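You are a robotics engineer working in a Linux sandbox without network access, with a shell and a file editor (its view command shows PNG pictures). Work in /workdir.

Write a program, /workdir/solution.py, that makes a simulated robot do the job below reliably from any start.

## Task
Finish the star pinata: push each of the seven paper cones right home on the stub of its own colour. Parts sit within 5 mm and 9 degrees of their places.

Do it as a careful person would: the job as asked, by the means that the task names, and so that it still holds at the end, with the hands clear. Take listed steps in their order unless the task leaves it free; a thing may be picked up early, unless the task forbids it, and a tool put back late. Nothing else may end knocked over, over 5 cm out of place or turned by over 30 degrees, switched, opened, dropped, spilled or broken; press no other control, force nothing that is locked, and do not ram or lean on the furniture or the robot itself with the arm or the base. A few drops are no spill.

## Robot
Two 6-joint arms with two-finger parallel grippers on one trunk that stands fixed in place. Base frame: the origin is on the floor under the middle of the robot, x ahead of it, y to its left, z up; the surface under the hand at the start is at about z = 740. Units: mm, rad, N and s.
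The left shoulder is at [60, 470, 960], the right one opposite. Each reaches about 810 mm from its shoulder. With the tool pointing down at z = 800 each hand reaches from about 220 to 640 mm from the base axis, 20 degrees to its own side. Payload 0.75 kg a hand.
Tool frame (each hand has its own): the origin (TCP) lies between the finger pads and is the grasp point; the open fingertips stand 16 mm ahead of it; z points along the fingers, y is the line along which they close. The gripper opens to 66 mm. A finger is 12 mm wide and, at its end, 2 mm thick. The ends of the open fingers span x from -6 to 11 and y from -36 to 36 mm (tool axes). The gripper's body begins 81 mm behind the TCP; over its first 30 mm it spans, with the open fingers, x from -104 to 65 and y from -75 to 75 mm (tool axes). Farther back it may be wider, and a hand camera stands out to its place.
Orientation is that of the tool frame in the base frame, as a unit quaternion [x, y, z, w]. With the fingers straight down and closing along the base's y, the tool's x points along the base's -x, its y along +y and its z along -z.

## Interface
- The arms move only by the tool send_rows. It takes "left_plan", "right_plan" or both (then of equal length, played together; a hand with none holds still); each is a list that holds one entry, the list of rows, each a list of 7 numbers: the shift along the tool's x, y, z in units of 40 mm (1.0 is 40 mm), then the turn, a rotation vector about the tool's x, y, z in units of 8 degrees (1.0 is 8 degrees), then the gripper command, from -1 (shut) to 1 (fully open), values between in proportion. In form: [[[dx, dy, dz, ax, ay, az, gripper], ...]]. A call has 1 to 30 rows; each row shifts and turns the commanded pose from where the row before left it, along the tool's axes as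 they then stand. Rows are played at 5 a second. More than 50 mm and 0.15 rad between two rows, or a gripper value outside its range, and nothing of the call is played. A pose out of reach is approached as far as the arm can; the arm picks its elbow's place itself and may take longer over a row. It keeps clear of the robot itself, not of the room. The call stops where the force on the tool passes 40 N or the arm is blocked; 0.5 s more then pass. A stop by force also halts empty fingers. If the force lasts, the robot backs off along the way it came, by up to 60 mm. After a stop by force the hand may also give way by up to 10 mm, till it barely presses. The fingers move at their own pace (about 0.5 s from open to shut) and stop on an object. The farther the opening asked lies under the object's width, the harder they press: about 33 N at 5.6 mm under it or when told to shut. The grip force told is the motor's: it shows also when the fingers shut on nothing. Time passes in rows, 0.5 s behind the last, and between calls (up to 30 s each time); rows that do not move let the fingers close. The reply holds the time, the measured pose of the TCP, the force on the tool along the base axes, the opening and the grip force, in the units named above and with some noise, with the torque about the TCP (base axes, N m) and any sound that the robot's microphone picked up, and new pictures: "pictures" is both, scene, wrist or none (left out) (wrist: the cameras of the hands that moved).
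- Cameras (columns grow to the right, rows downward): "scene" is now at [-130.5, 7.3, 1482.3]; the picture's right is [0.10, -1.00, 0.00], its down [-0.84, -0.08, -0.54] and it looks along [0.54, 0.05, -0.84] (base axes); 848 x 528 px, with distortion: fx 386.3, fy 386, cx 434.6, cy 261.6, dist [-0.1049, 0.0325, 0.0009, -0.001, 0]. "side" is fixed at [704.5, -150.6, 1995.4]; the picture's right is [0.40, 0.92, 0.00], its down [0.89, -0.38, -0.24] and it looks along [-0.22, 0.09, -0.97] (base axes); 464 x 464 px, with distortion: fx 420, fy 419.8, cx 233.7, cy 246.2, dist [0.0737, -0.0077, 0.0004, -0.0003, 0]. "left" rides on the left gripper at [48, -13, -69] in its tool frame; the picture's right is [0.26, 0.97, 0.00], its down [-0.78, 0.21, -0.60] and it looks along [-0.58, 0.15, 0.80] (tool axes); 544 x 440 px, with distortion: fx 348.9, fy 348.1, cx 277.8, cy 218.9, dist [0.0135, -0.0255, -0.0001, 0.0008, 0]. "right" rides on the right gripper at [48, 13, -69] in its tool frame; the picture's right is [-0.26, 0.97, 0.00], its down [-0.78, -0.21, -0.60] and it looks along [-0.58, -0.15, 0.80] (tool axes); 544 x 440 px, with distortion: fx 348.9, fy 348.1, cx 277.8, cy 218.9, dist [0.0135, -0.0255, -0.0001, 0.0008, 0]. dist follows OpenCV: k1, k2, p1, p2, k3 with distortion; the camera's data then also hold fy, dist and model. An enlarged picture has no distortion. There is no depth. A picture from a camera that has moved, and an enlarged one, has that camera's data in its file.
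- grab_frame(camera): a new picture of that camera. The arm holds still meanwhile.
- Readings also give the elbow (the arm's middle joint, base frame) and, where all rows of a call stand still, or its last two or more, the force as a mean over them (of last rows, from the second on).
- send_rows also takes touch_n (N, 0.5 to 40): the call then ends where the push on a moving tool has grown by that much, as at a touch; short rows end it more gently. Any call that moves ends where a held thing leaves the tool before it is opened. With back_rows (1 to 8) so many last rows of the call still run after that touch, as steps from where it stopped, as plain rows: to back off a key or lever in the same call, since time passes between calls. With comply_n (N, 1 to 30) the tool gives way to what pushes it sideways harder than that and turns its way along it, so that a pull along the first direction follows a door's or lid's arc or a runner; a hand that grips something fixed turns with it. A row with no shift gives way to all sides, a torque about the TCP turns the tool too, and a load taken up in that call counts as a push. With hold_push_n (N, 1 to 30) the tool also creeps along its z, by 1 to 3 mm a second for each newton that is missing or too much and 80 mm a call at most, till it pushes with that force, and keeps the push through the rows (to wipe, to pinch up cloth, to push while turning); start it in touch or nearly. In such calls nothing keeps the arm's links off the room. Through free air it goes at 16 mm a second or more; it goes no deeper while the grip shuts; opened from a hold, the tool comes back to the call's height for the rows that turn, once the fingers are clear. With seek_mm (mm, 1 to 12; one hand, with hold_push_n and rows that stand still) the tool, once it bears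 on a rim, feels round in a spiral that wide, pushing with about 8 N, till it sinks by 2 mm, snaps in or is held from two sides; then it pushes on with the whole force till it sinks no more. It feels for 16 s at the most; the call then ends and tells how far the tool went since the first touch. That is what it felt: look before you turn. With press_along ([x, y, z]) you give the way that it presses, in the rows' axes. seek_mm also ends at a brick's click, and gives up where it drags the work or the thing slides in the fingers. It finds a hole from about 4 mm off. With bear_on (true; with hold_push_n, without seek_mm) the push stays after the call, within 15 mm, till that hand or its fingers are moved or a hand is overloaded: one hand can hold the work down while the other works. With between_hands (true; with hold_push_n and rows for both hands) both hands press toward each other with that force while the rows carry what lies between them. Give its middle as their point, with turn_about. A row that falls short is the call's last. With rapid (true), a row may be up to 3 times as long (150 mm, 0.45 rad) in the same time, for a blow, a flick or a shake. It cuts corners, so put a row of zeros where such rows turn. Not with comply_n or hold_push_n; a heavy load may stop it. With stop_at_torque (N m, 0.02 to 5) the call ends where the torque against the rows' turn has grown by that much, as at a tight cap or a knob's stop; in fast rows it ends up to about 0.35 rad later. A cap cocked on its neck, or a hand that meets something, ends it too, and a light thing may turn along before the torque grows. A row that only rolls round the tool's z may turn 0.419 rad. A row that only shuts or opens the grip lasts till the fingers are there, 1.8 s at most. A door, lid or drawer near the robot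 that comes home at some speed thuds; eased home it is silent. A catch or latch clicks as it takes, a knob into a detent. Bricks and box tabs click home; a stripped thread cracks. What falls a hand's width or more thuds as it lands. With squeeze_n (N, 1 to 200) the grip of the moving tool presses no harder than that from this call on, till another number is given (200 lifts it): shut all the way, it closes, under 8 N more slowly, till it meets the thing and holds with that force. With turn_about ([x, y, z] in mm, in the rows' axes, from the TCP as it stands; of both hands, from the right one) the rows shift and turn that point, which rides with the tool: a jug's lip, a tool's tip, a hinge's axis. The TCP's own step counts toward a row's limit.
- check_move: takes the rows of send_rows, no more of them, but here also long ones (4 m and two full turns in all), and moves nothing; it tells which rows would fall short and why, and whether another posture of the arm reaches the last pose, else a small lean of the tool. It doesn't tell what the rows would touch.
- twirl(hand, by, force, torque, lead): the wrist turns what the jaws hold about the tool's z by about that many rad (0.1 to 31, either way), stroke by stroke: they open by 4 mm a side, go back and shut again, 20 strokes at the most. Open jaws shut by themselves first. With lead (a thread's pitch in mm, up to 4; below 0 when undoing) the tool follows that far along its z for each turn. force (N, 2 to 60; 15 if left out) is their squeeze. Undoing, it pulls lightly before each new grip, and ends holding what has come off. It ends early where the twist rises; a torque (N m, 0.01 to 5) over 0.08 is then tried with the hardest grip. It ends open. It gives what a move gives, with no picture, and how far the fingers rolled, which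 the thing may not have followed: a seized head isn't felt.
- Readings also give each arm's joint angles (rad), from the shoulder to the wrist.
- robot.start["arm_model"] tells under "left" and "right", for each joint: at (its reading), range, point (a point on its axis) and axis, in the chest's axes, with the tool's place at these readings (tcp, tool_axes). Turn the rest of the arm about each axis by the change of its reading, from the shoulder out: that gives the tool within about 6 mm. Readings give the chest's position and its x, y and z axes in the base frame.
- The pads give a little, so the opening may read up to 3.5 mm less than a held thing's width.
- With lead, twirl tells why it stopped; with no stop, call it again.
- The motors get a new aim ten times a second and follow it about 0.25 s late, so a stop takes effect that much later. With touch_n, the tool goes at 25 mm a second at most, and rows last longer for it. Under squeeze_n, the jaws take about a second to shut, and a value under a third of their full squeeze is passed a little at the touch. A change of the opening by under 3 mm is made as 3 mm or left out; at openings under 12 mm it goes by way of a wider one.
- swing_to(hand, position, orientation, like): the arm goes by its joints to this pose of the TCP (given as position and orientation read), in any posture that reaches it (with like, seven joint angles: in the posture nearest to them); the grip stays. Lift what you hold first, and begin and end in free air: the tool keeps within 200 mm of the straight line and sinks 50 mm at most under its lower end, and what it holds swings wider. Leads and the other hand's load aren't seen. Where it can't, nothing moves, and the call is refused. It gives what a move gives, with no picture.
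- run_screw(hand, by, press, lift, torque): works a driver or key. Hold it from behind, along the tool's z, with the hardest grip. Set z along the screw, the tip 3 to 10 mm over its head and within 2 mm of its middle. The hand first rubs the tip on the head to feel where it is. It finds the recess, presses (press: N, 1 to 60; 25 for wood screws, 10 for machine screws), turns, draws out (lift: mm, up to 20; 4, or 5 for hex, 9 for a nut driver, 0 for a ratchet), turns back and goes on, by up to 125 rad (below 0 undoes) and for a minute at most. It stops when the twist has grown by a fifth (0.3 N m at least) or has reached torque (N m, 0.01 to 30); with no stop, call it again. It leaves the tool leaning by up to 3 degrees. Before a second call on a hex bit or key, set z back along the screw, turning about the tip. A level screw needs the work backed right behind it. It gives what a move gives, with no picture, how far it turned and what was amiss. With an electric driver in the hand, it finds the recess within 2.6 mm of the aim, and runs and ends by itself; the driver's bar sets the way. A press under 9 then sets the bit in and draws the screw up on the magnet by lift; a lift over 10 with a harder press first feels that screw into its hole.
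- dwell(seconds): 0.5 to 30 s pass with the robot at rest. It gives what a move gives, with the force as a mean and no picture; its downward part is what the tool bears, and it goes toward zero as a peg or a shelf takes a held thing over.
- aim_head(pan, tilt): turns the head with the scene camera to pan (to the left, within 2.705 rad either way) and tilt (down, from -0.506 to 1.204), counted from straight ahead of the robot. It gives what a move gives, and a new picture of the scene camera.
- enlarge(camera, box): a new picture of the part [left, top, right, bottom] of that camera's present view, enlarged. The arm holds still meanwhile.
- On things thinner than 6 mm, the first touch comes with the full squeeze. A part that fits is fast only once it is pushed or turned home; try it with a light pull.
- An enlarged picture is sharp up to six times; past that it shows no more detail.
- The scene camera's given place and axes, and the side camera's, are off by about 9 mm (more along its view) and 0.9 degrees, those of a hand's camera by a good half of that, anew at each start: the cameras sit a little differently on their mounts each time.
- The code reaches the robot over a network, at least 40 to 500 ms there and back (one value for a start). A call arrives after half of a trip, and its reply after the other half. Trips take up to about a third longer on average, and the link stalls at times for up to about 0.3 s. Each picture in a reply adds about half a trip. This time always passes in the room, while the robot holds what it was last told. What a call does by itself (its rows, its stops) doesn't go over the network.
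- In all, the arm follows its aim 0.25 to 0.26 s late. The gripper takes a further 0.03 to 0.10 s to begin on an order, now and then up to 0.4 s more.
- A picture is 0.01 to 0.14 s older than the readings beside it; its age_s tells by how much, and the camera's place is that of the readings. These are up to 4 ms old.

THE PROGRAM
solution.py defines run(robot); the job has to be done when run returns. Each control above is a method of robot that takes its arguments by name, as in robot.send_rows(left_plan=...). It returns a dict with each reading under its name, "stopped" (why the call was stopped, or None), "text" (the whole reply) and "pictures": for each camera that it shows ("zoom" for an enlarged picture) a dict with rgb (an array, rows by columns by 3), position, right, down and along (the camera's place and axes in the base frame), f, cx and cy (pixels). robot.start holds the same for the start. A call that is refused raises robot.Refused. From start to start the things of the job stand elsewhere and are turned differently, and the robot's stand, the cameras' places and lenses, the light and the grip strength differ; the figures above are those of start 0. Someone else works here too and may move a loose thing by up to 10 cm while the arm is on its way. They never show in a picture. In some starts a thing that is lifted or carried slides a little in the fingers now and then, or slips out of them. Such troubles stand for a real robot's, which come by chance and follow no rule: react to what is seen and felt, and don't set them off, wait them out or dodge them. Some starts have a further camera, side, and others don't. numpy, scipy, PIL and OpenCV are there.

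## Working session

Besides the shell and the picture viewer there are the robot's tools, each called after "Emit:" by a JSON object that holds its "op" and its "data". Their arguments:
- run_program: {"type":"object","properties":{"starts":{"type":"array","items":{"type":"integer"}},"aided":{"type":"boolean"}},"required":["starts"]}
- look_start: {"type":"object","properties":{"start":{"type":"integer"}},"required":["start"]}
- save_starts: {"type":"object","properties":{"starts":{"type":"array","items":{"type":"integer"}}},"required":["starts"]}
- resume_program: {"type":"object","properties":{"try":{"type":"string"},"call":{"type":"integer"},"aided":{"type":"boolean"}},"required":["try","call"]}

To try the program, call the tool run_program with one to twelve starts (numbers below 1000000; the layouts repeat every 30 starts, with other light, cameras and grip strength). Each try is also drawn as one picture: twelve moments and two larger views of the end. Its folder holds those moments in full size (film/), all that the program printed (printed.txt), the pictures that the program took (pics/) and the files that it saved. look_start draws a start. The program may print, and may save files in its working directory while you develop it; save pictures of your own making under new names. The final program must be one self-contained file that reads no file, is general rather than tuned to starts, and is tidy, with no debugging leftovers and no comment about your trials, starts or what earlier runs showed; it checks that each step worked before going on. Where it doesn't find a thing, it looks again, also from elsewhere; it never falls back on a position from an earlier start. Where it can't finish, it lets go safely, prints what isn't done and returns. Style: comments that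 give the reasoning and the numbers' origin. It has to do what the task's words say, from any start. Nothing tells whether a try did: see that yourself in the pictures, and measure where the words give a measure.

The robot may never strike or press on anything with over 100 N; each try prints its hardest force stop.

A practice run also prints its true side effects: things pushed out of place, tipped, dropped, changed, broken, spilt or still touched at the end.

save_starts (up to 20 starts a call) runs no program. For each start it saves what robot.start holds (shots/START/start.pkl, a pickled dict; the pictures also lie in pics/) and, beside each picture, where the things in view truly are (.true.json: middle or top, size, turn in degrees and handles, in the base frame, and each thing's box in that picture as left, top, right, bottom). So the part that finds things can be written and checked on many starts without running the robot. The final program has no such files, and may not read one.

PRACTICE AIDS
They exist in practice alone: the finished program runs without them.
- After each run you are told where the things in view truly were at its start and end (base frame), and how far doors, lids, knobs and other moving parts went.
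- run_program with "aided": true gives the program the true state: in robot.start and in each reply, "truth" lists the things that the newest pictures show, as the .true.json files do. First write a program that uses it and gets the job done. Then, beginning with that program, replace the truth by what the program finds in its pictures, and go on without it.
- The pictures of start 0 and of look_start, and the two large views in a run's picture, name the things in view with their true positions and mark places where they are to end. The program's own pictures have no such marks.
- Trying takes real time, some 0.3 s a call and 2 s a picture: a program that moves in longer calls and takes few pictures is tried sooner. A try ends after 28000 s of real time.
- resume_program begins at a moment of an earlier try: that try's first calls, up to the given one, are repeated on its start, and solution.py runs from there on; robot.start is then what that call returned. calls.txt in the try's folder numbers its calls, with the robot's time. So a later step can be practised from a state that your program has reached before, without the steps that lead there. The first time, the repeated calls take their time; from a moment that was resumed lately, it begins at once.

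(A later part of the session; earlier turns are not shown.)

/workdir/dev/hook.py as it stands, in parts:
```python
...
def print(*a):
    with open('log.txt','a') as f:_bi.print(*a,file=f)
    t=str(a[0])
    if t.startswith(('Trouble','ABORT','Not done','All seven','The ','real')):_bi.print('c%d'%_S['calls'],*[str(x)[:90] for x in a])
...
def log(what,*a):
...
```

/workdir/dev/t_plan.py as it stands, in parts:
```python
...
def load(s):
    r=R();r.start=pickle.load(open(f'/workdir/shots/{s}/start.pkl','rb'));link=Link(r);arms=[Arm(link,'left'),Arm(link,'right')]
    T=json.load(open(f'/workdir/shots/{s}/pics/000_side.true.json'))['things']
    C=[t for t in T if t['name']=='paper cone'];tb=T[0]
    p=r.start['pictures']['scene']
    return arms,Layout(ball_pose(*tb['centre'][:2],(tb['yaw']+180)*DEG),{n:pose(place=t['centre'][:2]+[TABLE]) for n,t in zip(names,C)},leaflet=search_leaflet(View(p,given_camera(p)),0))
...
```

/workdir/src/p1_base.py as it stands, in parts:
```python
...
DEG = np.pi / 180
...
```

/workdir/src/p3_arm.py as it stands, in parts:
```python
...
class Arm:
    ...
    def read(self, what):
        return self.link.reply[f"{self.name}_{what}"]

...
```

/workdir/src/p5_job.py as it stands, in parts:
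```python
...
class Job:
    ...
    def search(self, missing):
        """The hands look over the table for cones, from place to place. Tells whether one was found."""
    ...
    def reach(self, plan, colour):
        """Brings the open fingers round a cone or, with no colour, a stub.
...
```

```bash
cd /workdir && grep -H FOLLOW runs/022_*/log.txt | sed 's/runs.022_//;s/.log.txt//;s/  */ /g' | cut -c1-400; grep -A2 -B3 "^c41[01] " runs/022_start6/texts.txt | cut -c1-700 | head -12
```

```text
start10:FOLLOW right c 228 230 aligned True from [ 30.2 -1.5 137. -94.1 -19.3 72.2] via [ 30.3 -15.2 136.9 -96.3 -17.4 71.1] [ 30.4 -15.3 136.8 -73.6 -17.2 55.8] [ 38.8 -20.2 119.4 -73.6 17.2 55.8] [ 39.9 -20.9 117.1 -45.1 21.8 36.6] [ 48.6 -11.4 105.5 -4.7 58.1 5.5] now [ 45.7 -13.9 121.8 -0.6 39.1 -14.6]
start17:FOLLOW right c 325 327 aligned True from [-16.7 -8.4 91.8 0. 96.6 -16.7] via [ -1. 8.4 85.1 -85.2 17.2 56.9] [ 5.9 15.7 82.2 -85.2 -17.2 56.9] [ 14.3 24.6 78.6 -137.7 -59.5 102.3] now [ 8.4 24.4 74.8 -146.8 -51.4 120.8]
start6:FOLLOW left c 319 321 aligned True from [16.7 -8.4 91.9 -0. 96.5 16.7] via [ 7.9 -2.4 122.7 74.1 17.2 -25.8] [ 4. 0.2 136. 74.1 -17.2 -25.8] [ 0.8 2.4 147.2 109.4 -45.9 -46. ] now [ 6. -1.5 128.8 56.6 0.9 -8.1]
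start6:FOLLOW left c 409 410 aligned True from [-24.5 44.6 58.1 -36.5 64.2 -32.5] via [16.7 -8.4 91.9 -0. 96.5 16.7] now [-20.4 44.2 61.4 -32.9 67.3 -29. ]
start6:FOLLOW left c 410 411 aligned False from [-20.4 44.2 61.4 -32.9 67.3 -29. ] via [ -0.9 2.7 75.9 -12.4 88.3 -3.9] [ 8.5 -12.5 83.9 -1.5 87.2 8.2] [16.7 -8.4 91.9 -0. 96.5 16.7] now [-18.2 42.4 64.5 -30.7 70.7 -25.8]
start6:FOLLOW left c 430 432 aligned False from [16.7 -8.4 91.9 0. 96.5 16.7] via [ 7.1 17.2 92.2 82.1 17.2 -64.6] [ 2.9 28.3 92.4 82.1 -17.2 -64.6] [ 1.8 31.2 92.4 104.5 -26.4 -86.8] now [ 4.1 24. 93.4 136.9 -4.1 -123.3]
start9:FOLLOW right c 327 329 aligned True from [ 7.9 4.3 128.1 107.8 -27.2 -83.8] via [ 14.4 4. 124.4 70.1 -17.2 -43.7] [ 36.6 3.1 111.6 70.1 17.2 -43.7] [ 71.2 1.7 91.7 -27.9 70.8 60.7] now [ 25. 2.7 119.5 60.1 -0.3 -33.9]
PLAY left n6 bias [-0.  -1.  -1.3  0.1  0.4 -0.3] from [-30.6  44.3  63.3 -35.4  54.7 -35.3] to [-24.5  44.6  58.1 -36.5  64.2 -32.5]
c409 ('send_rows',) time: 704.4 | left_position: [553.9, 121.7, 895.8] | left_orientation: [-0.163, 0.939, -0.3, -0.053] | left_wrist_force: [-12.4, 3.2, -8.8] | left_ft_torque: [0.09, -0.18, 0.12] | left_finger_gap: 41.6 | left_grasp_force: 12.0 | left_joint angles: [0.44, 0.789, 0.0, 1.019, 0.621, 1.129, 0.567] | left_elbow: [290.8, 361.9, 1129.0] | right_position: [358.7, -559.9, 1105.8] | right_orientation: [0.0, 1.0, 0.0, 0.006] | right_wrist_force: [-0.5, 0.7, 0.3] | right_ft_torque: [0.0, 0.02, 0.01] | right_finger_gap: 65.8 | right_grasp_force: 0.1 | right_joint angles: [-0.295, -0.155, 0.0, 1.593, 0.003, 1.693, -0.297] | right_elbow: [72.0, -474.0, 1266.0] | left joints allow a turn
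PLAY left n20 bias [-0.  -1.  -1.3  0.1  0.4 -0.3] from [-24.5  44.6  58.1 -36.5  64.2 -32.5] to [16.7 -8.4 91.9  0.  96.5 16.7]
c410 ('send_rows',) time: 706.0 | left_position: [563.1, 176.8, 883.8] | left_orientation: [-0.164, 0.948, -0.268, -0.057] | left_wrist_force: [-5.3, 5.8, -2.4] | left_ft_torque: [0.14, 0.03, -0.14] | left_finger_gap: 40.7 | left_grasp_force: 7.6 | left_joint angles: [0.356, 0.771, 0.0, 1.068, 0.572, 1.178, 0.506] | left_elbow: [296.0, 382.1, 1133.1] | right_position: [358.8, -559.8, 1105.8] | right_orientation: [0.0, 1.0, 0.0, 0.006] | right_wrist_force: [0.3, -0.7, 0.4] | right_ft_torque: [0.04, 0.0, -0.03] | right_finger_gap: 65.8 | right_grasp_force: 0.0 | right_joint angles: [-0.295, -0.155, 0.0, 1.593, 0.003, 1.693, -0.297] | right_elbow: [71.9, -473.1, 1265.9] | left joints allow a tu
PLAY left n28 bias [0. 0. 0. 0. 0. 0.] from [-20.4  44.2  61.4 -32.9  67.3 -29. ] to [16.7 -8.4 91.9 -0.  96.5 16.7]
c411 ('send_rows',) time: 707.8 | left_position: [552.2, 207.2, 880.4] | left_orientation: [-0.146, 0.957, -0.241, -0.075] | left_wrist_force: [-6.0, 3.4, -3.2] | left_ft_torque: [-0.08, 0.07, -0.08] | left_finger_gap: 37.0 | left_grasp_force: 10.7 | left_joint angles: [0.318, 0.742, 0.0, 1.122, 0.536, 1.236, 0.449] | left_elbow: [294.0, 393.0, 1141.0] | right_position: [358.8, -559.8, 1105.8] | right_orientation: [0.0, 1.0, 0.0, 0.006] | right_wrist_force: [-0.2, -0.5, 0.8] | right_ft_torque: [0.0, 0.0, -0.04] | right_finger_gap: 65.8 | right_grasp_force: 0.0 | right_joint angles: [-0.295, -0.155, 0.0, 1.593, 0.003, 1.693, -0.297] | right_elbow: [71.9, -473.1, 1265.9] | left joints allow a 
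PLAY left n28 bias [0. 0. 0. 0. 0. 0.] from [-18.2  42.4  64.5 -30.7  70.7 -25.8] to [16.7 -8.4 91.9 -0.  96.5 16.7]
c412 ('send_rows',) time: 714.1 | left_position: [359.3, 553.8, 1095.5] | left_orientation: [0.003, 1.0, -0.017, 0.004] | left_wrist_force: [5.4, 1.6, 3.0] | left_ft_torque: [-0.04, -0.1, 0.01] | left_finger_gap: 33.0 | left_grasp_force: 11.8 | left_joint angles: [-0.295, -0.154, 0.0, 1.627, 0.035, 1.672, -0.298] | left_elbow: [72.0, 473.9, 1265.9] | right_position: [358.7, -559.9, 1105.8] | right_orientation: [0.0, 1.0, 0.0, 0.006] | right_wrist_force: [-0.2, -0.6, -1.1] | right_ft_torque: [0.0, 0.0, 0.01] | right_finger_gap: 65.8 | right_grasp_force: 0.1 | right_joint angles: [-0.295, -0.155, 0.0, 1.593, 0.003, 1.693, -0.297] | right_elbow: [72.2, -474.0, 1266.0] | left joints allow a turn
```

```bash
cd /workdir && show(){ grep "^c$2 " runs/022_start$1/texts.txt | sed 's/left_wrist_force.*right_elbow: \[[^]]*\]//' | cut -c1-900; }; show 10 229; show 10 230; show 17 326; show 17 327;  show 6 320; show 6 321; show 9 328; show 9 329; grep "^c40[0-9].*\(push\|held\)" runs/022_start6/log.txt | cut -c1-160;  grep "^c39[0-9].*\(push\)" runs/022_start6/log.txt | cut -c1-160
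```

```text
c229 ('send_rows',) time: 435.7 | left_position: [356.1, 560.6, 1103.8] | left_orientation: [0.002, 1.0, 0.003, 0.005] |  | right hand out of reach, approached as far as the arm can: row 18 (row 18: the arm can't take that pose from this posture; short by 31.0 mm and 0.087 rad) | right joints allow a turn about the tool's z of: [6.283, -5.76] | chest position: [-0.0, 0.2, 959.9] | chest axes: [[1.0, 0.0, 0.0], [0.0, 1.0, 0.0], [0.0, 0.0, 1.0]] | head pan, tilt: [-0.052, 0.782]
c230 ('send_rows',) time: 439.1 | left_position: [355.7, 560.6, 1103.8] | left_orientation: [0.002, 1.0, 0.004, 0.006] |  | right joints allow a turn about the tool's z of: [3.316, -2.793] | chest position: [-0.0, 0.2, 959.9] | chest axes: [[1.0, 0.0, 0.0], [0.0, 1.0, 0.0], [0.0, 0.0, 1.0]] | head pan, tilt: [-0.052, 0.782]
c326 ('send_rows',) time: 550.0 | left_position: [356.9, 557.8, 1106.4] | left_orientation: [0.002, 1.0, 0.003, 0.01] |  | right hand out of reach, approached as far as the arm can: row 25 (row 25: the arm can't take that pose from this posture; short by 27.0 mm and 0.105 rad) | right joints allow a turn about the tool's z of: [6.283, -5.585] | chest position: [0.0, 0.1, 959.9] | chest axes: [[1.0, 0.0, 0.0], [0.0, 1.0, 0.0], [0.0, 0.0, 1.0]] | head pan, tilt: [-0.052, 0.78]
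c327 ('send_rows',) time: 553.2 | left_position: [356.9, 557.8, 1106.4] | left_orientation: [0.002, 1.0, 0.003, 0.01] |  | right joints allow a turn about the tool's z of: [0.873, -5.061] | chest position: [0.0, 0.1, 959.9] | chest axes: [[1.0, 0.0, 0.0], [0.0, 1.0, 0.0], [0.0, 0.0, 1.0]] | head pan, tilt: [-0.052, 0.78]
c320 ('send_rows',) time: 543.2 | left_position: [506.0, 521.7, 958.8] | left_orientation: [0.322, 0.837, 0.209, 0.39] |  | left joints allow a turn about the tool's z of: [3.84, -5.061] | chest position: [0.1, 0.1, 960.0] | chest axes: [[1.0, 0.0, 0.0], [0.0, 1.0, 0.0], [0.0, 0.0, 1.0]] | head pan, tilt: [-0.051, 0.778]
c321 ('send_rows',) time: 544.0 | left_position: [505.4, 519.3, 957.3] | left_orientation: [0.323, 0.838, 0.206, 0.389] |  | left joints allow a turn about the tool's z of: [5.236, -6.283] | chest position: [0.1, 0.1, 960.0] | chest axes: [[1.0, 0.0, 0.0], [0.0, 1.0, 0.0], [0.0, 0.0, 1.0]] | head pan, tilt: [-0.051, 0.778]
c328 ('send_rows',) time: 568.5 | left_position: [353.8, 558.0, 1105.4] | left_orientation: [-0.003, 1.0, 0.004, 0.004] |  | right hand out of reach, approached as far as the arm can: row 16 (row 16: the arm can't take that pose from this posture; short by 20.0 mm and 0.052 rad) | right joints allow a turn about the tool's z of: [4.538, -4.887] | chest position: [0.1, -0.0, 959.9] | chest axes: [[1.0, 0.0, 0.0], [0.0, 1.0, 0.0], [0.0, 0.0, 1.0]] | head pan, tilt: [-0.052, 0.778]
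c329 ('send_rows',) time: 569.3 | left_position: [353.8, 558.0, 1105.4] | left_orientation: [-0.003, 1.0, 0.004, 0.004] |  | right hand out of reach, approached as far as the arm can: row 1 (row 1: the arm can't take that pose from this posture; short by 10.0 mm and 0.07 rad) | right joints allow a turn about the tool's z of: [5.585, -4.014] | chest position: [0.1, -0.0, 959.9] | chest axes: [[1.0, 0.0, 0.0], [0.0, 1.0, 0.0], [0.0, 0.0, 1.0]] | head pan, tilt: [-0.052, 0.778]
c400 t686 see_held blue 1.00 [-8.1  0.7  1.1] [ 0.3  9.6 -0. ] gap 41.6
c400 t686 push blue [ 0.2 -0.7  2.8] [2.  4.5] lag [-4.3 -2.8 -2.4] F [-4.2, 2.7, -1.0] true [3.3 2.4 3.1] 71
c402 t690 see_held blue 0.99 [-8.2  0.7  1. ] [ 0.3  9.7 -0. ] gap 41.6
c402 t690 push blue [ 0.2 -0.8  2.6] [1.7 4.8] lag [-5.1 -2.8 -2.5] F [0.8, 1.9, 0.0] true [3.  1.6 2.6] 71
c404 t694 see_held blue 0.97 [-8.4  0.6  1.2] [ 0.4  9.7 -0. ] gap 41.6
c404 t694 push blue [ 0.4 -0.9  2.7] [1.2 5. ] lag [-6.1 -2.6 -2.1] F [-0.5, 1.1, 0.9] true [3.3 3.2 3.3] 71
c406 t698 see_held blue 0.96 [-8.4  0.6  1.4] [ 0.5 10.  -0.1] gap 41.6
c406 t698 push blue [ 0.2 -1.   2.7] [1.4 5.1] lag [-5.5 -3.9 -2.4] F [-2.6, 2.4, 0.0] true [3.  3.8 2.5] 72
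c408 t702 see_held blue 0.73 [-7.9  0.6  2.1] [0.4 8.3 0.1] gap 41.6
c408 t702 push blue [ 0.5 -0.9  3. ] [-0.3  4.9] lag [-5.7 -4.7 -2.2] F [-5.1, 5.0, 0.6] true [4.  1.6 2.2] 72
c390 t665 push blue [ 1.2 -0.9 10. ] [5.6 2.6] lag [-5.9 -2.1 -2.2] F [0.9, 0.7, -0.5] true [5.8 0.5 9.4] 73
c392 t669 push blue [ 0.8 -0.4  7.1] [4.5 3.2] lag [-3.7 -1.4 -0.9] F [1.0, -0.1, -1.0] true [4.8 0.1 6.8] 73
c394 t673 push blue [ 0.5 -0.6  5.6] [3.6 3.6] lag [-4.7 -2.3 -1.9] F [-0.8, 1.3, -1.0] true [4.  1.3 5. ] 72
c396 t677 push blue [ 0.5 -0.6  4.6] [2.9 3.7] lag [-4.8 -2.7 -2.2] F [-3.2, 3.9, 0.1] true [3.5 1.1 3.7] 72
c398 t681 push blue [ 0.8 -0.7  3.7] [2.4 4.6] lag [-5.1 -1.7 -1.5] F [-1.8, 1.6, 2.0] true [4.4 3.3 3.2] 72
```

```bash
cd /workdir && cat > dev/pushes.py <<'E'
import re,sys,glob,numpy as np
np.set_printoptions(precision=1,suppress=True,linewidth=200)
n=[];ends=[]
for f in sorted(glob.glob(f'runs/{sys.argv[1]}_*/log.txt')):
    seq=[];held=None;L=open(f).read().split('\n')
    for l in L:
        m=re.match(r'c(\d+) t\d+ see_held \w+ (\S+) \[(.*?)\] \[(.*?)\]',l)
        if m:held=(float(m[2]),np.array(m[3].split(),float),np.array(m[4].split(),float))
        m=re.match(r'c(\d+) t\d+ see_ball (\S+) \[(.*?)\] \[(.*?)\]',l)
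        if m:sb=(float(m[2]),np.array(m[3].split(),float),np.array(m[4].split(),float))
        m=re.match(r'c(\d+) t\d+ push (\w+) \[(.*?)\] \[(.*?)\] lag \[(.*?)\].*?\] ?(true.*)?',l)
        if m:seq.append((int(m[1]),m[2],np.array(m[3].split(),float),np.array(m[4].split(),float),np.linalg.norm(np.array(m[5].split(),float)),m[6],held,sb))
        elif seq and ('Trouble' in l or 'SURVEY' in l):
            bad='Trouble' in l;n.append(len(seq))
            if bad or len(seq)>int(sys.argv[2]):
                print(f.split('/')[1],seq[0][0],seq[0][1],'BAD' if bad else '')
                for s in seq[::1 if len(seq)<12 else 2]:print('   ',s[2],s[3],f'lag {s[4]:.0f}',s[5],'| held',s[6][1][[0,2]],s[6][2][1],'| ball',s[7][0],s[7][1],s[7][2][2])
            seq=[]
print(np.bincount(n))
E
python3 dev/pushes.py 022 40
```

```text
022_start0 346 pink BAD
    [ 0.7 -1.1 34.8] [ 0.4 -0.2] lag 1 true [-0.1 -0.  34.9] 68 | held [-2.6  0. ] 0.3 | ball 0.87 [ 0.1 -0.3  0.1] 0.1
    [ 2.1 -0.6 30.3] [-0.2 -0.1] lag 2 true [ 1.3 -0.  30.4] 68 | held [-2.8  0.1] 0.3 | ball 0.86 [ 0.4 -0.   0.1] 0.0
    [ 1.6 -0.1 25.9] [ 2.2 -0.1] lag 2 true [ 2.8 -0.  25.9] 70 | held [-3.1  0. ] 2.4 | ball 0.84 [-0.1 -0.   0.3] 0.1
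    [-0.1 -0.3 21.5] [13.4 -0.1] lag 2 true [10.3 -7.5 20.5] 78 | held [-6.2  0.9] 15.8 | ball 0.86 [0.2 0.  0.1] 0.0
022_start0 605 red BAD
    [ 1.2 -1.  35.1] [0.3 0.3] lag 1 true [-1.   0.1 35.4] 1 | held [-1.2 -5.3] -1.4 | ball 0.85 [-0.   0.1 -0.5] -0.0
    [ 4.1 -0.4 33.9] [-0.9  0.2] lag 5 true [-0.1 -1.  33.4] 1 | held [-1.1 -5.4] -1.3 | ball 0.88 [ 0.1  0.4 -0.1] -0.1
    [ 2.5 -0.5 31.1] [-0.6  0.1] lag 3 true [-1.   0.1 30.4] 1 | held [-1.1 -5.3] -1.4 | ball 0.82 [-0.1  0.1  0.1] -0.1
    [ 3.1 -0.5 27.8] [-0.5 -0.1] lag 3 true [-1.   0.1 27.4] 1 | held [-1.2 -5.3] -1.5 | ball 0.74 [-0.1  0.3 -0.1] -0.0
    [ 3.2  0.1 25.7] [-0.5  0.2] lag 4 true [-1.   0.1 25.4] 1 | held [-1.1 -5.3] -1.3 | ball 0.75 [-0.1  0.  -0.2] -0.0
    [ 3.2  0.2 25.6] [ 0.2 -0.2] lag 6 true [-0.1 -1.  25.4] 0 | held [-1.5 -5.2] -0.3 | ball 0.76 [0.7 0.1 0.4] 0.1
    [ 2.9  0.1 20.6] [ 2.9 -0.1] lag 1 true [ 0.9 -2.  20.4] 2 | held [-2.5 -4.9] 2.7 | ball 0.7 [-0.3  0.1 -0.1] -0.1
    [ 3.2  0.2 18.7] [4.1 0.2] lag 4 true [ 1.8 -3.1 18.4] 3 | held [-2.9 -4.8] 4.1 | ball 0.68 [-0.1  0.   0.1] -0.0
    [ 2.4  0.3 17.4] [ 9.2 -0.1] lag 4 true [ 4.7 -6.3 16.4] 8 | held [-4.6 -4.1] 9.3 | ball 0.68 [ 0.2 -0.1  0.1] 0.1
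    [ 1.3  0.5 16.1] [13.   0.1] lag 4 true [ 6.5 -9.4 15.4] 12 | held [-6.2 -3.7] 13.3 | ball 0.67 [ 0.3 -0.4  0. ] -0.1
022_start10 375 pink BAD
    [ 1.7  0.4 34.8] [0.1 0.1] lag 1 true [ 2.4 -0.6 35.6] 69 | held [0.8 0.1] 0.8 | ball 1.0 [ 0.5 -0.  -0. ] -0.0
    [ 1.8  0.3 24.4] [6.8 0.4] lag 3 true [ 7.8 -5.  24.9] 74 | held [-0.6  0.2] 8.2 | ball 0.95 [ 0.2  0.2 -0.1] -0.1
    [-0.3 -0.4 17.1] [11.7  0.6] lag 4 true [10.  -9.8 14.5] 78 | held [-3.9  1.5] 20.3 | ball 0.91 [-0.2  0.6 -0.2] -0.0
    [-0.  -0.5 17.1] [10.3  1.4] lag 7 true [ 9.8 -5.6 14. ] 78 | held [-4.4  1.8] 19.6 | ball 0.83 [0.5 1.7 0.5] -0.6
    [ 0.2 -0.6 14.8] [6.6 1.9] lag 6 true [ 7.5 -2.2 10.8] 75 | held [-4.1  1.7] 16.7 | ball 0.76 [-1.1  2.4 -0.2] -0.5
    [ 1.7 -1.1 11.9] [4.7 2.5] lag 6 true [ 6.6 -0.1  8.8] 74 | held [-3.7  1.6] 14.9 | ball 0.73 [-0.7  0.7  0.1] -0.4
    [ 3.2 -1.2  9.3] [2.4 3.2] lag 5 true [4.  3.7 5. ] 72 | held [-3.9  1.8] 12.8 | ball 0.67 [-0.4  0.6  0.3] -0.3
    [ 5.4 -2.   7.9] [0.2 3.4] lag 6 true [3.  2.7 2.5] 71 | held [-3.9  2.7] 11.0 | ball 0.65 [0.  0.6 0.4] -0.3
    [ 7.4 -2.9  8.8] [-1.2  3.4] lag 6 true [3.1 1.2 2.7] 71 | held [-4.1  3.8] 9.7 | ball 0.63 [0.4 0.4 0.1] -0.1
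022_start17 877 purple BAD
    [ 1.9 -2.1 33.2] [ 0.4 -0. ] lag 2 true [ 0.8 -0.7 31.8] 69 | held [-0.9 -2.9] 1.8 | ball 0.83 [-1.   0.5  0.3] 0.4
    [-0.1 -0.9 27.9] [-0.6  0.1] lag 1 true [ 0.9  1.  26.7] 69 | held [-0.8 -2.9] 1.7 | ball 0.84 [ 0.1 -0.  -0.4] -0.2
    [ 0.7 -1.7 29. ] [-1.1  0.6] lag 7 true [ 0.2  2.7 27.6] 69 | held [-1.1 -2.8] 1.5 | ball 0.76 [ 0.5 -0.9  0.3] -0.4
    [-0.4 -0.5 28.8] [-3.5  0.7] lag 6 true [-2.1  6.9 27.2] 67 | held [-0.1 -2.9] -1.1 | ball 0.8 [ 1.5 -1.6 -0.2] -0.7
    [-1.6 -0.4 29.7] [-7.9  0.8] lag 7 true [-5.5 13.5 26.9] 65 | held [ 1.3 -2.8] -7.9 | ball 0.77 [ 2.3 -2.1 -0.3] -0.9
    [-3.  -2.  33.2] [-5.7  0.5] lag 9 true [-5.6 11.5 29.1] 67 | held [ 2.2 -2.5] -12.4 | ball 0.84 [ 1.8 -2.4 -0.9] -0.7
    [-2.6 -3.3 33.2] [ 2.2 -0. ] lag 7 true [-1.6  3.9 31.1] 70 | held [ 2.  -2.8] -9.5 | ball 0.93 [ 0.7 -0.4 -0.3] -0.2
022_start21 446 blue BAD
    [ 0.5  0.5 33.2] [ 0.5 -0.2] lag 1 true [ 0.6  1.  33.9] 68 | held [-2.2  1. ] 0.8 | ball 0.95 [-0.2 -0.  -0.2] 0.0
    [ 2.1  0.4 27.6] [2.6 0.2] lag 2 true [ 3.7 -1.9 28.2] 69 | held [-2.9  1.1] 3.2 | ball 0.98 [-0.2 -0.3  0. ] -0.0
    [ 1.1 -0.1 23.3] [11.9  0.4] lag 3 true [ 8.7 -9.1 21.9] 76 | held [-5.4  1.8] 15.2 | ball 0.96 [-0.1  0.2  0.1] -0.0
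022_start6 368 blue BAD
    [ 0.7  1.6 34.3] [ 0.1 -0.2] lag 2 true [ 0.7  2.1 34.1] 68 | held [-4.4  0. ] 1.9 | ball 0.85 [-0.2  0.  -0.4] 0.0
    [ 1.5 -0.3 23.4] [2.5 0.1] lag 2 true [ 1.7 -1.4 23.2] 70 | held [-5.   0.1] 4.3 | ball 0.86 [ 0.1 -0.1  0.2] -0.1
    [-0.1 -0.2 17.3] [7.5 0.5] lag 4 true [ 5.8 -2.1 17.3] 74 | held [-7.4  1. ] 12.1 | ball 0.84 [ 0.3  0.2 -0.1] -0.1
    [ 0.3 -0.5 14.6] [7.1 0.6] lag 6 true [ 5.7 -3.8 14.4] 74 | held [-7.5  0.9] 12.0 | ball 0.82 [ 0.2 -0.  -0.1] -0.2
    [ 0.3 -0.5 13.2] [7.4 1.1] lag 6 true [ 6.1 -3.9 12.7] 74 | held [-7.7  1. ] 12.4 | ball 0.86 [ 0.3  0.1 -0.2] -0.1
    [ 0.8 -0.3 11. ] [6.  2.4] lag 6 true [ 6. -1. 10.] 74 | held [-7.8  1.1] 11.7 | ball 0.8 [ 1.3  0.4 -0. ] -0.5
    [ 0.8 -0.4  7.1] [4.5 3.2] lag 4 true [4.8 0.1 6.8] 73 | held [-7.9  1. ] 10.9 | ball 0.81 [ 1.4 -0.1 -0.4] -0.8
    [ 0.5 -0.6  4.6] [2.9 3.7] lag 6 true [3.5 1.1 3.7] 72 | held [-8.  1.] 9.9 | ball 0.82 [0.8 0.4 0.1] -0.6
    [ 0.2 -0.7  2.8] [2.  4.5] lag 6 true [3.3 2.4 3.1] 71 | held [-8.1  1.1] 9.6 | ball 0.8 [0.4 0.3 0.2] -0.5
    [ 0.4 -0.9  2.7] [1.2 5. ] lag 7 true [3.3 3.2 3.3] 71 | held [-8.4  1.2] 9.7 | ball 0.83 [ 1.1  0.1 -0. ] -0.5
    [ 0.5 -0.9  3. ] [-0.3  4.9] lag 8 true [4.  1.6 2.2] 72 | held [-7.9  2.1] 8.3 | ball 0.82 [1.7 1.3 0.1] 0.3
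[ 0  0  2  1  1  2  1 15 14  7  5  4  3  0  0  1  0  1  2  0  0  2]
```

```bash
cd /workdir && cat > dev/cross.py <<'E'
import sys,glob,pickle,re
exec(''.join(open(f'/workdir/src/{p}').read() for p in ('p1_base.py','p2_see.py','p3_arm.py')))
np.set_printoptions(precision=1,suppress=True,linewidth=200)
ok=[]
for d in sorted(glob.glob(f'runs/{sys.argv[1]}_*')):
    T={int(l.split()[0][1:]):l for l in open(d+'/texts.txt') if l[0]=='c'}
    bad=[int(l.split()[3]) for l in open(d+'/log.txt') if l.startswith('FOLLOW')]
    for c,name,goal,bias,aim,path in pickle.load(open(d+'/paths.pkl','rb')):
        P=np.vstack([goal,path]);p=(P[:,4]+bias[4])/DEG
        for i in np.nonzero(p[:-1]*p[1:]<0)[0]:
            p2=p+np.sign(p[i+1]-p[i])*.2
            msg=[re.search(r'out of reach.*?row (\d+)',T[k]) for k in range(c+1,c+2+(len(path)-1)//30)]
            if c in bad or any(msg):print(d[5:],c,'row',i+1,p2[max(i-1,0):i+3],'roll',round(P[i,3]/DEG),'step',(P[i+1]-P[i])/DEG,[m and m[1] for m in msg],c in bad)
            else:ok.append((min(abs(p2[i]),abs(p2[i+1])),abs(p2[i]+p2[i+1])/2,abs(p[i+1]-p[i])))
ok=np.array(ok);print(len(ok),np.sort(ok[:,0])[:25],np.sort(ok[:,1])[:15],np.percentile(ok[:,2],[0,10,50,100]))
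E
python3 dev/cross.py 022; grep -c "out of reach" runs/022_*/texts.txt
```

```text
022_start10 228 row 18 [-6.6  0.   6.6 11.6] roll -74 step [ 1.6 -0.9 -3.3  0.   6.6  0. ] ['18', None] True
022_start17 325 row 25 [ 5.2  0.3 -4.7 -9.5] roll -85 step [ 1.   1.1 -0.4  0.  -5.   0. ] ['25', None] True
022_start6 319 row 20 [ 8.   2.6 -3.2 -8.8] roll 74 step [-0.6  0.4  2.2  0.  -5.7  0. ] ['20', '1'] True
022_start6 430 row 22 [ 8.6  3.2 -2.3 -7.9] roll 82 step [-0.7  1.8  0.   0.  -5.5  0. ] ['22', None] True
022_start6 432 row 6 [-2.5 -0.4  2.6  6.7] roll 131 step [ 0.4 -1.  -0.   0.   3.   0. ] ['6', None] False
022_start9 327 row 16 [-4.7 -1.3  2.1  5.4] roll 70 step [ 2.2 -0.1 -1.3  0.   3.4  0. ] ['16', '1'] True
102 [0.  0.  0.  0.  0.  0.  0.  0.  0.  0.  0.  0.  0.  0.  0.1 0.1 0.1 0.1 0.1 0.1 0.1 0.1 0.1 0.1 0.1] [0.  0.1 0.1 0.1 0.1 0.1 0.1 0.1 0.1 0.1 0.1 0.2 0.2 0.2 0.2] [2.  4.3 6.5 6.6]
runs/022_start0/texts.txt:0
runs/022_start10/texts.txt:1
runs/022_start14/texts.txt:0
runs/022_start17/texts.txt:1
runs/022_start21/texts.txt:0
runs/022_start5/texts.txt:0
runs/022_start6/texts.txt:4
runs/022_start9/texts.txt:2
```

```bash
cd /workdir; wc -l src/*.py; cat src/p1_base.py
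```

```text
  173 src/p1_base.py
  446 src/p2_see.py
  289 src/p3_arm.py
  471 src/p4_plan.py
  519 src/p5_job.py
 1898 total
"""Finish the star pinata: push seven paper cones home on the stubs of their colours.

The job goes in steps, and before each one the head camera surveys the table with the arms out
of its way. A step is one of these: a hand takes a cone by its collar and slides it on its stub;
it pushes a cone again that is not home; or, where no stub that is still bare can be reached, it
takes the ball by its top stub and moves and turns it. So the top cone comes last.

The joint readings are off by a centimetre and some degrees, so every grasp and every push is
aimed by the hand's own camera, with outline models of the ball and the cones.

Units are mm, N and rad. A pose is a 4 x 4 matrix; most helpers also take stacks of poses.
"""
from collections import namedtuple
from copy import copy
from functools import cache
from itertools import product

import cv2
import numpy as np
from scipy.ndimage import map_coordinates
from scipy.optimize import least_squares
from scipy.spatial import ConvexHull
from scipy.spatial.distance import cdist
from scipy.spatial.transform import Rotation

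DEG = np.pi / 180
UP = np.array([0.0, 0.0, 1.0])

# ------------------------------------------------------------------------------------------------
# The things. Their sizes were measured on enlarged pictures. Places along a stub count from the
# ball's middle, places along a cone from its mouth.
# ------------------------------------------------------------------------------------------------
TABLE = 740.0
BALL_Z = TABLE + 118.5
BALL_RADIUS = 63.0
RING = ["orange", "blue", "purple", "pink", "yellow", "green"]   # anticlockwise, seen from above
TOP = "red"
ORDER = ["yellow", "green", "orange", "pink", "purple", "blue", TOP]   # as on the leaflet
STUB_RISE = 22 * DEG
STUB_TIP = 100.6
SEAT = 68.6                  # the rosette's face, where the mouth of a cone that is home rests
LYING_DIP = 8 * DEG          # a lying cone rests on its collar and its tip

# For each paper: the hues (degrees) over which its likeness rises and falls again, and the
# saturations over which it rises. Red, orange and yellow have long slopes, since in the shade they
# come close to the table's brown (hue 14 to 26, saturation 0.4 to 0.75).
PAPERS = {"red": (-12, -4, 7, 14, 0.4, 0.7), "orange": (10, 17, 28, 36, 0.55, 0.85),
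          "yellow": (21, 36, 55, 70, 0.45, 0.75), "green": (70, 90, 140, 155, 0.25, 0.45),
          "blue": (203, 212, 238, 250, 0.25, 0.5), "purple": (248, 260, 305, 320, 0.25, 0.45),
          "pink": (314, 326, 350, 360, 0.3, 0.55), "gold": (20, 36, 52, 62, 0.35, 0.55),
          "gold on yellow": (10, 20, 32, 52, 0.3, 0.5)}

# Outlines of the round parts. "sides": (place, radius, place, radius, samples, roughness) of a
# wall. "rims": (place, radius, slope of the face before, of the face after, roughness).
# "marks": (place, radius, way out of the band) of the gold band's borders.
STUB_OUTLINE = {
    "sides": [(72.0, 16.4, 95.5, 16.4, 12, 0.1), (95.5, 16.4, STUB_TIP, 13.5, 2, 0.2)],
    "rims": [(STUB_TIP, 13.5, 30, 90, 0.2), (95.5, 16.4, 0, 30, 0.2)]}
ROSETTE_OUTLINE = {"rims": [(SEAT, 26.6, 0, 90, 1.0), (62.2, 26.6, -90, 0, 1.2)]}
CONE_OUTLINE = {
    "sides": [(32.0, 20.0, 98.0, 4.47, 24, 0.1), (2.0, 23.1, 18.0, 23.0, 7, 0.4)],
    "marks": [(20.0, 22.4, -1), (28.0, 21.55, 1)]}
# A cone on the ball sits loosely, so it tells the ball's pose only roughly.
POINT_OUTLINE = {"sides": [(32.0, 20.0, 98.0, 4.47, 5, 1.2), (2.0, 23.1, 18.0, 23.0, 2, 1.2)]}
MOUTH_OUTLINE = {"rims": [(0.0, 22.6, -90, 0, 0.3)]}
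STUB_PROFILE = [(SEAT, 16.4), (95.5, 16.4), (STUB_TIP, 13.5)]
ROSETTE_PROFILE = [(62.2, 27.5), (SEAT, 27.5)]
CONE_PROFILE = [(0.0, 23.0), (20.0, 23.0), (28.0, 21.5), (104.0, 3.0)]
TASSEL_PROFILE = [(104.0, 3.0), (119.0, 10.0)]
BALL_PROFILE = [(-64.0, 17.0), (-47.0, 47.0), (-17.0, 64.0), (17.0, 64.0), (47.0, 47.0), (64.0, 17.0)]


class Trouble(Exception):
    """A step did not work out; the hands are made safe and the job is looked at anew."""


# ------------------------------------------------------------------------------------------------
# Poses
# ------------------------------------------------------------------------------------------------
def unit(v):
    v = np.asarray(v, float)
    return v / np.linalg.norm(v, axis=-1, keepdims=True)


def wrap(angle):
    return (angle + np.pi) % (2 * np.pi) - np.pi


def pose(rotation=np.eye(3), place=(0.0, 0.0, 0.0)):
    rotation, place = np.asarray(rotation, float), np.asarray(place, float)
    out = np.zeros(np.broadcast_shapes(rotation.shape[:-2], place.shape[:-1]) + (4, 4))
    out[..., :3, :3], out[..., :3, 3], out[..., 3, 3] = rotation, place, 1
    return out


def about(axis, angle):
    """The rotation(s) about the x, y or z axis (0, 1, 2)."""
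    angle = np.asarray(angle, float)
    out = np.zeros(angle.shape + (3, 3))
    i, j = (axis + 1) % 3, (axis + 2) % 3
    out[..., axis, axis] = 1
    out[..., i, i] = out[..., j, j] = np.cos(angle)
    out[..., j, i], out[..., i, j] = np.sin(angle), -np.sin(angle)
    return out


def turn(vector):
    return Rotation.from_rotvec(vector).as_matrix()


def turn_vector(rotation):
    return Rotation.from_matrix(rotation).as_rotvec()


def inv(t):
    return np.linalg.inv(t)


def along(distance):
    """A shift along a frame's own z."""
    return pose(place=np.multiply.outer(distance, UP))


def shifted(t, shift):
    return pose(t[..., :3, :3], t[..., :3, 3] + shift)


def carry(t, points):
    return points @ np.swapaxes(t[..., :3, :3], -1, -2) + t[..., None, :3, 3]


def twist(start, end):
    """Shift and turn, along the outer axes, that lead from one pose to another."""
    spin = turn_vector(end[..., :3, :3] @ np.swapaxes(start[..., :3, :3], -1, -2))
    return np.concatenate([end[..., :3, 3] - start[..., :3, 3], spin], -1)


def twisted(t, step):
    return pose(turn(step[..., 3:]) @ t[..., :3, :3], t[..., :3, 3] + step[..., :3])


def distance(a, b):
    return float(np.linalg.norm(a[:3, 3] - b[:3, 3]))


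def angle_between(a, b):
    return float(np.arccos(np.clip(a @ b, -1, 1)))


def with_y_toward(t, y):
    """The same axis of a round thing, with its frame spun so that y points the given way."""
    z = t[:3, 2]
    x = unit(np.cross(y, z))
    return pose(np.stack([x, np.cross(z, x), z], 1), t[:3, 3])


def ball_pose(x, y, yaw):
    x, y = np.broadcast_arrays(x, y)
    return pose(about(2, yaw), np.stack([x, y, np.full(x.shape, BALL_Z)], -1))


def yaw_of(t):
    return float(np.arctan2(t[1, 0], t[0, 0]))


@cache
def stub_frame(colour):
    """A stub in the ball's frame: z runs out along it, and a side stub's x points downward."""
    if colour == TOP:
        return pose()
    return pose(about(2, RING.index(colour) * 60 * DEG) @ about(1, 90 * DEG - STUB_RISE))
```

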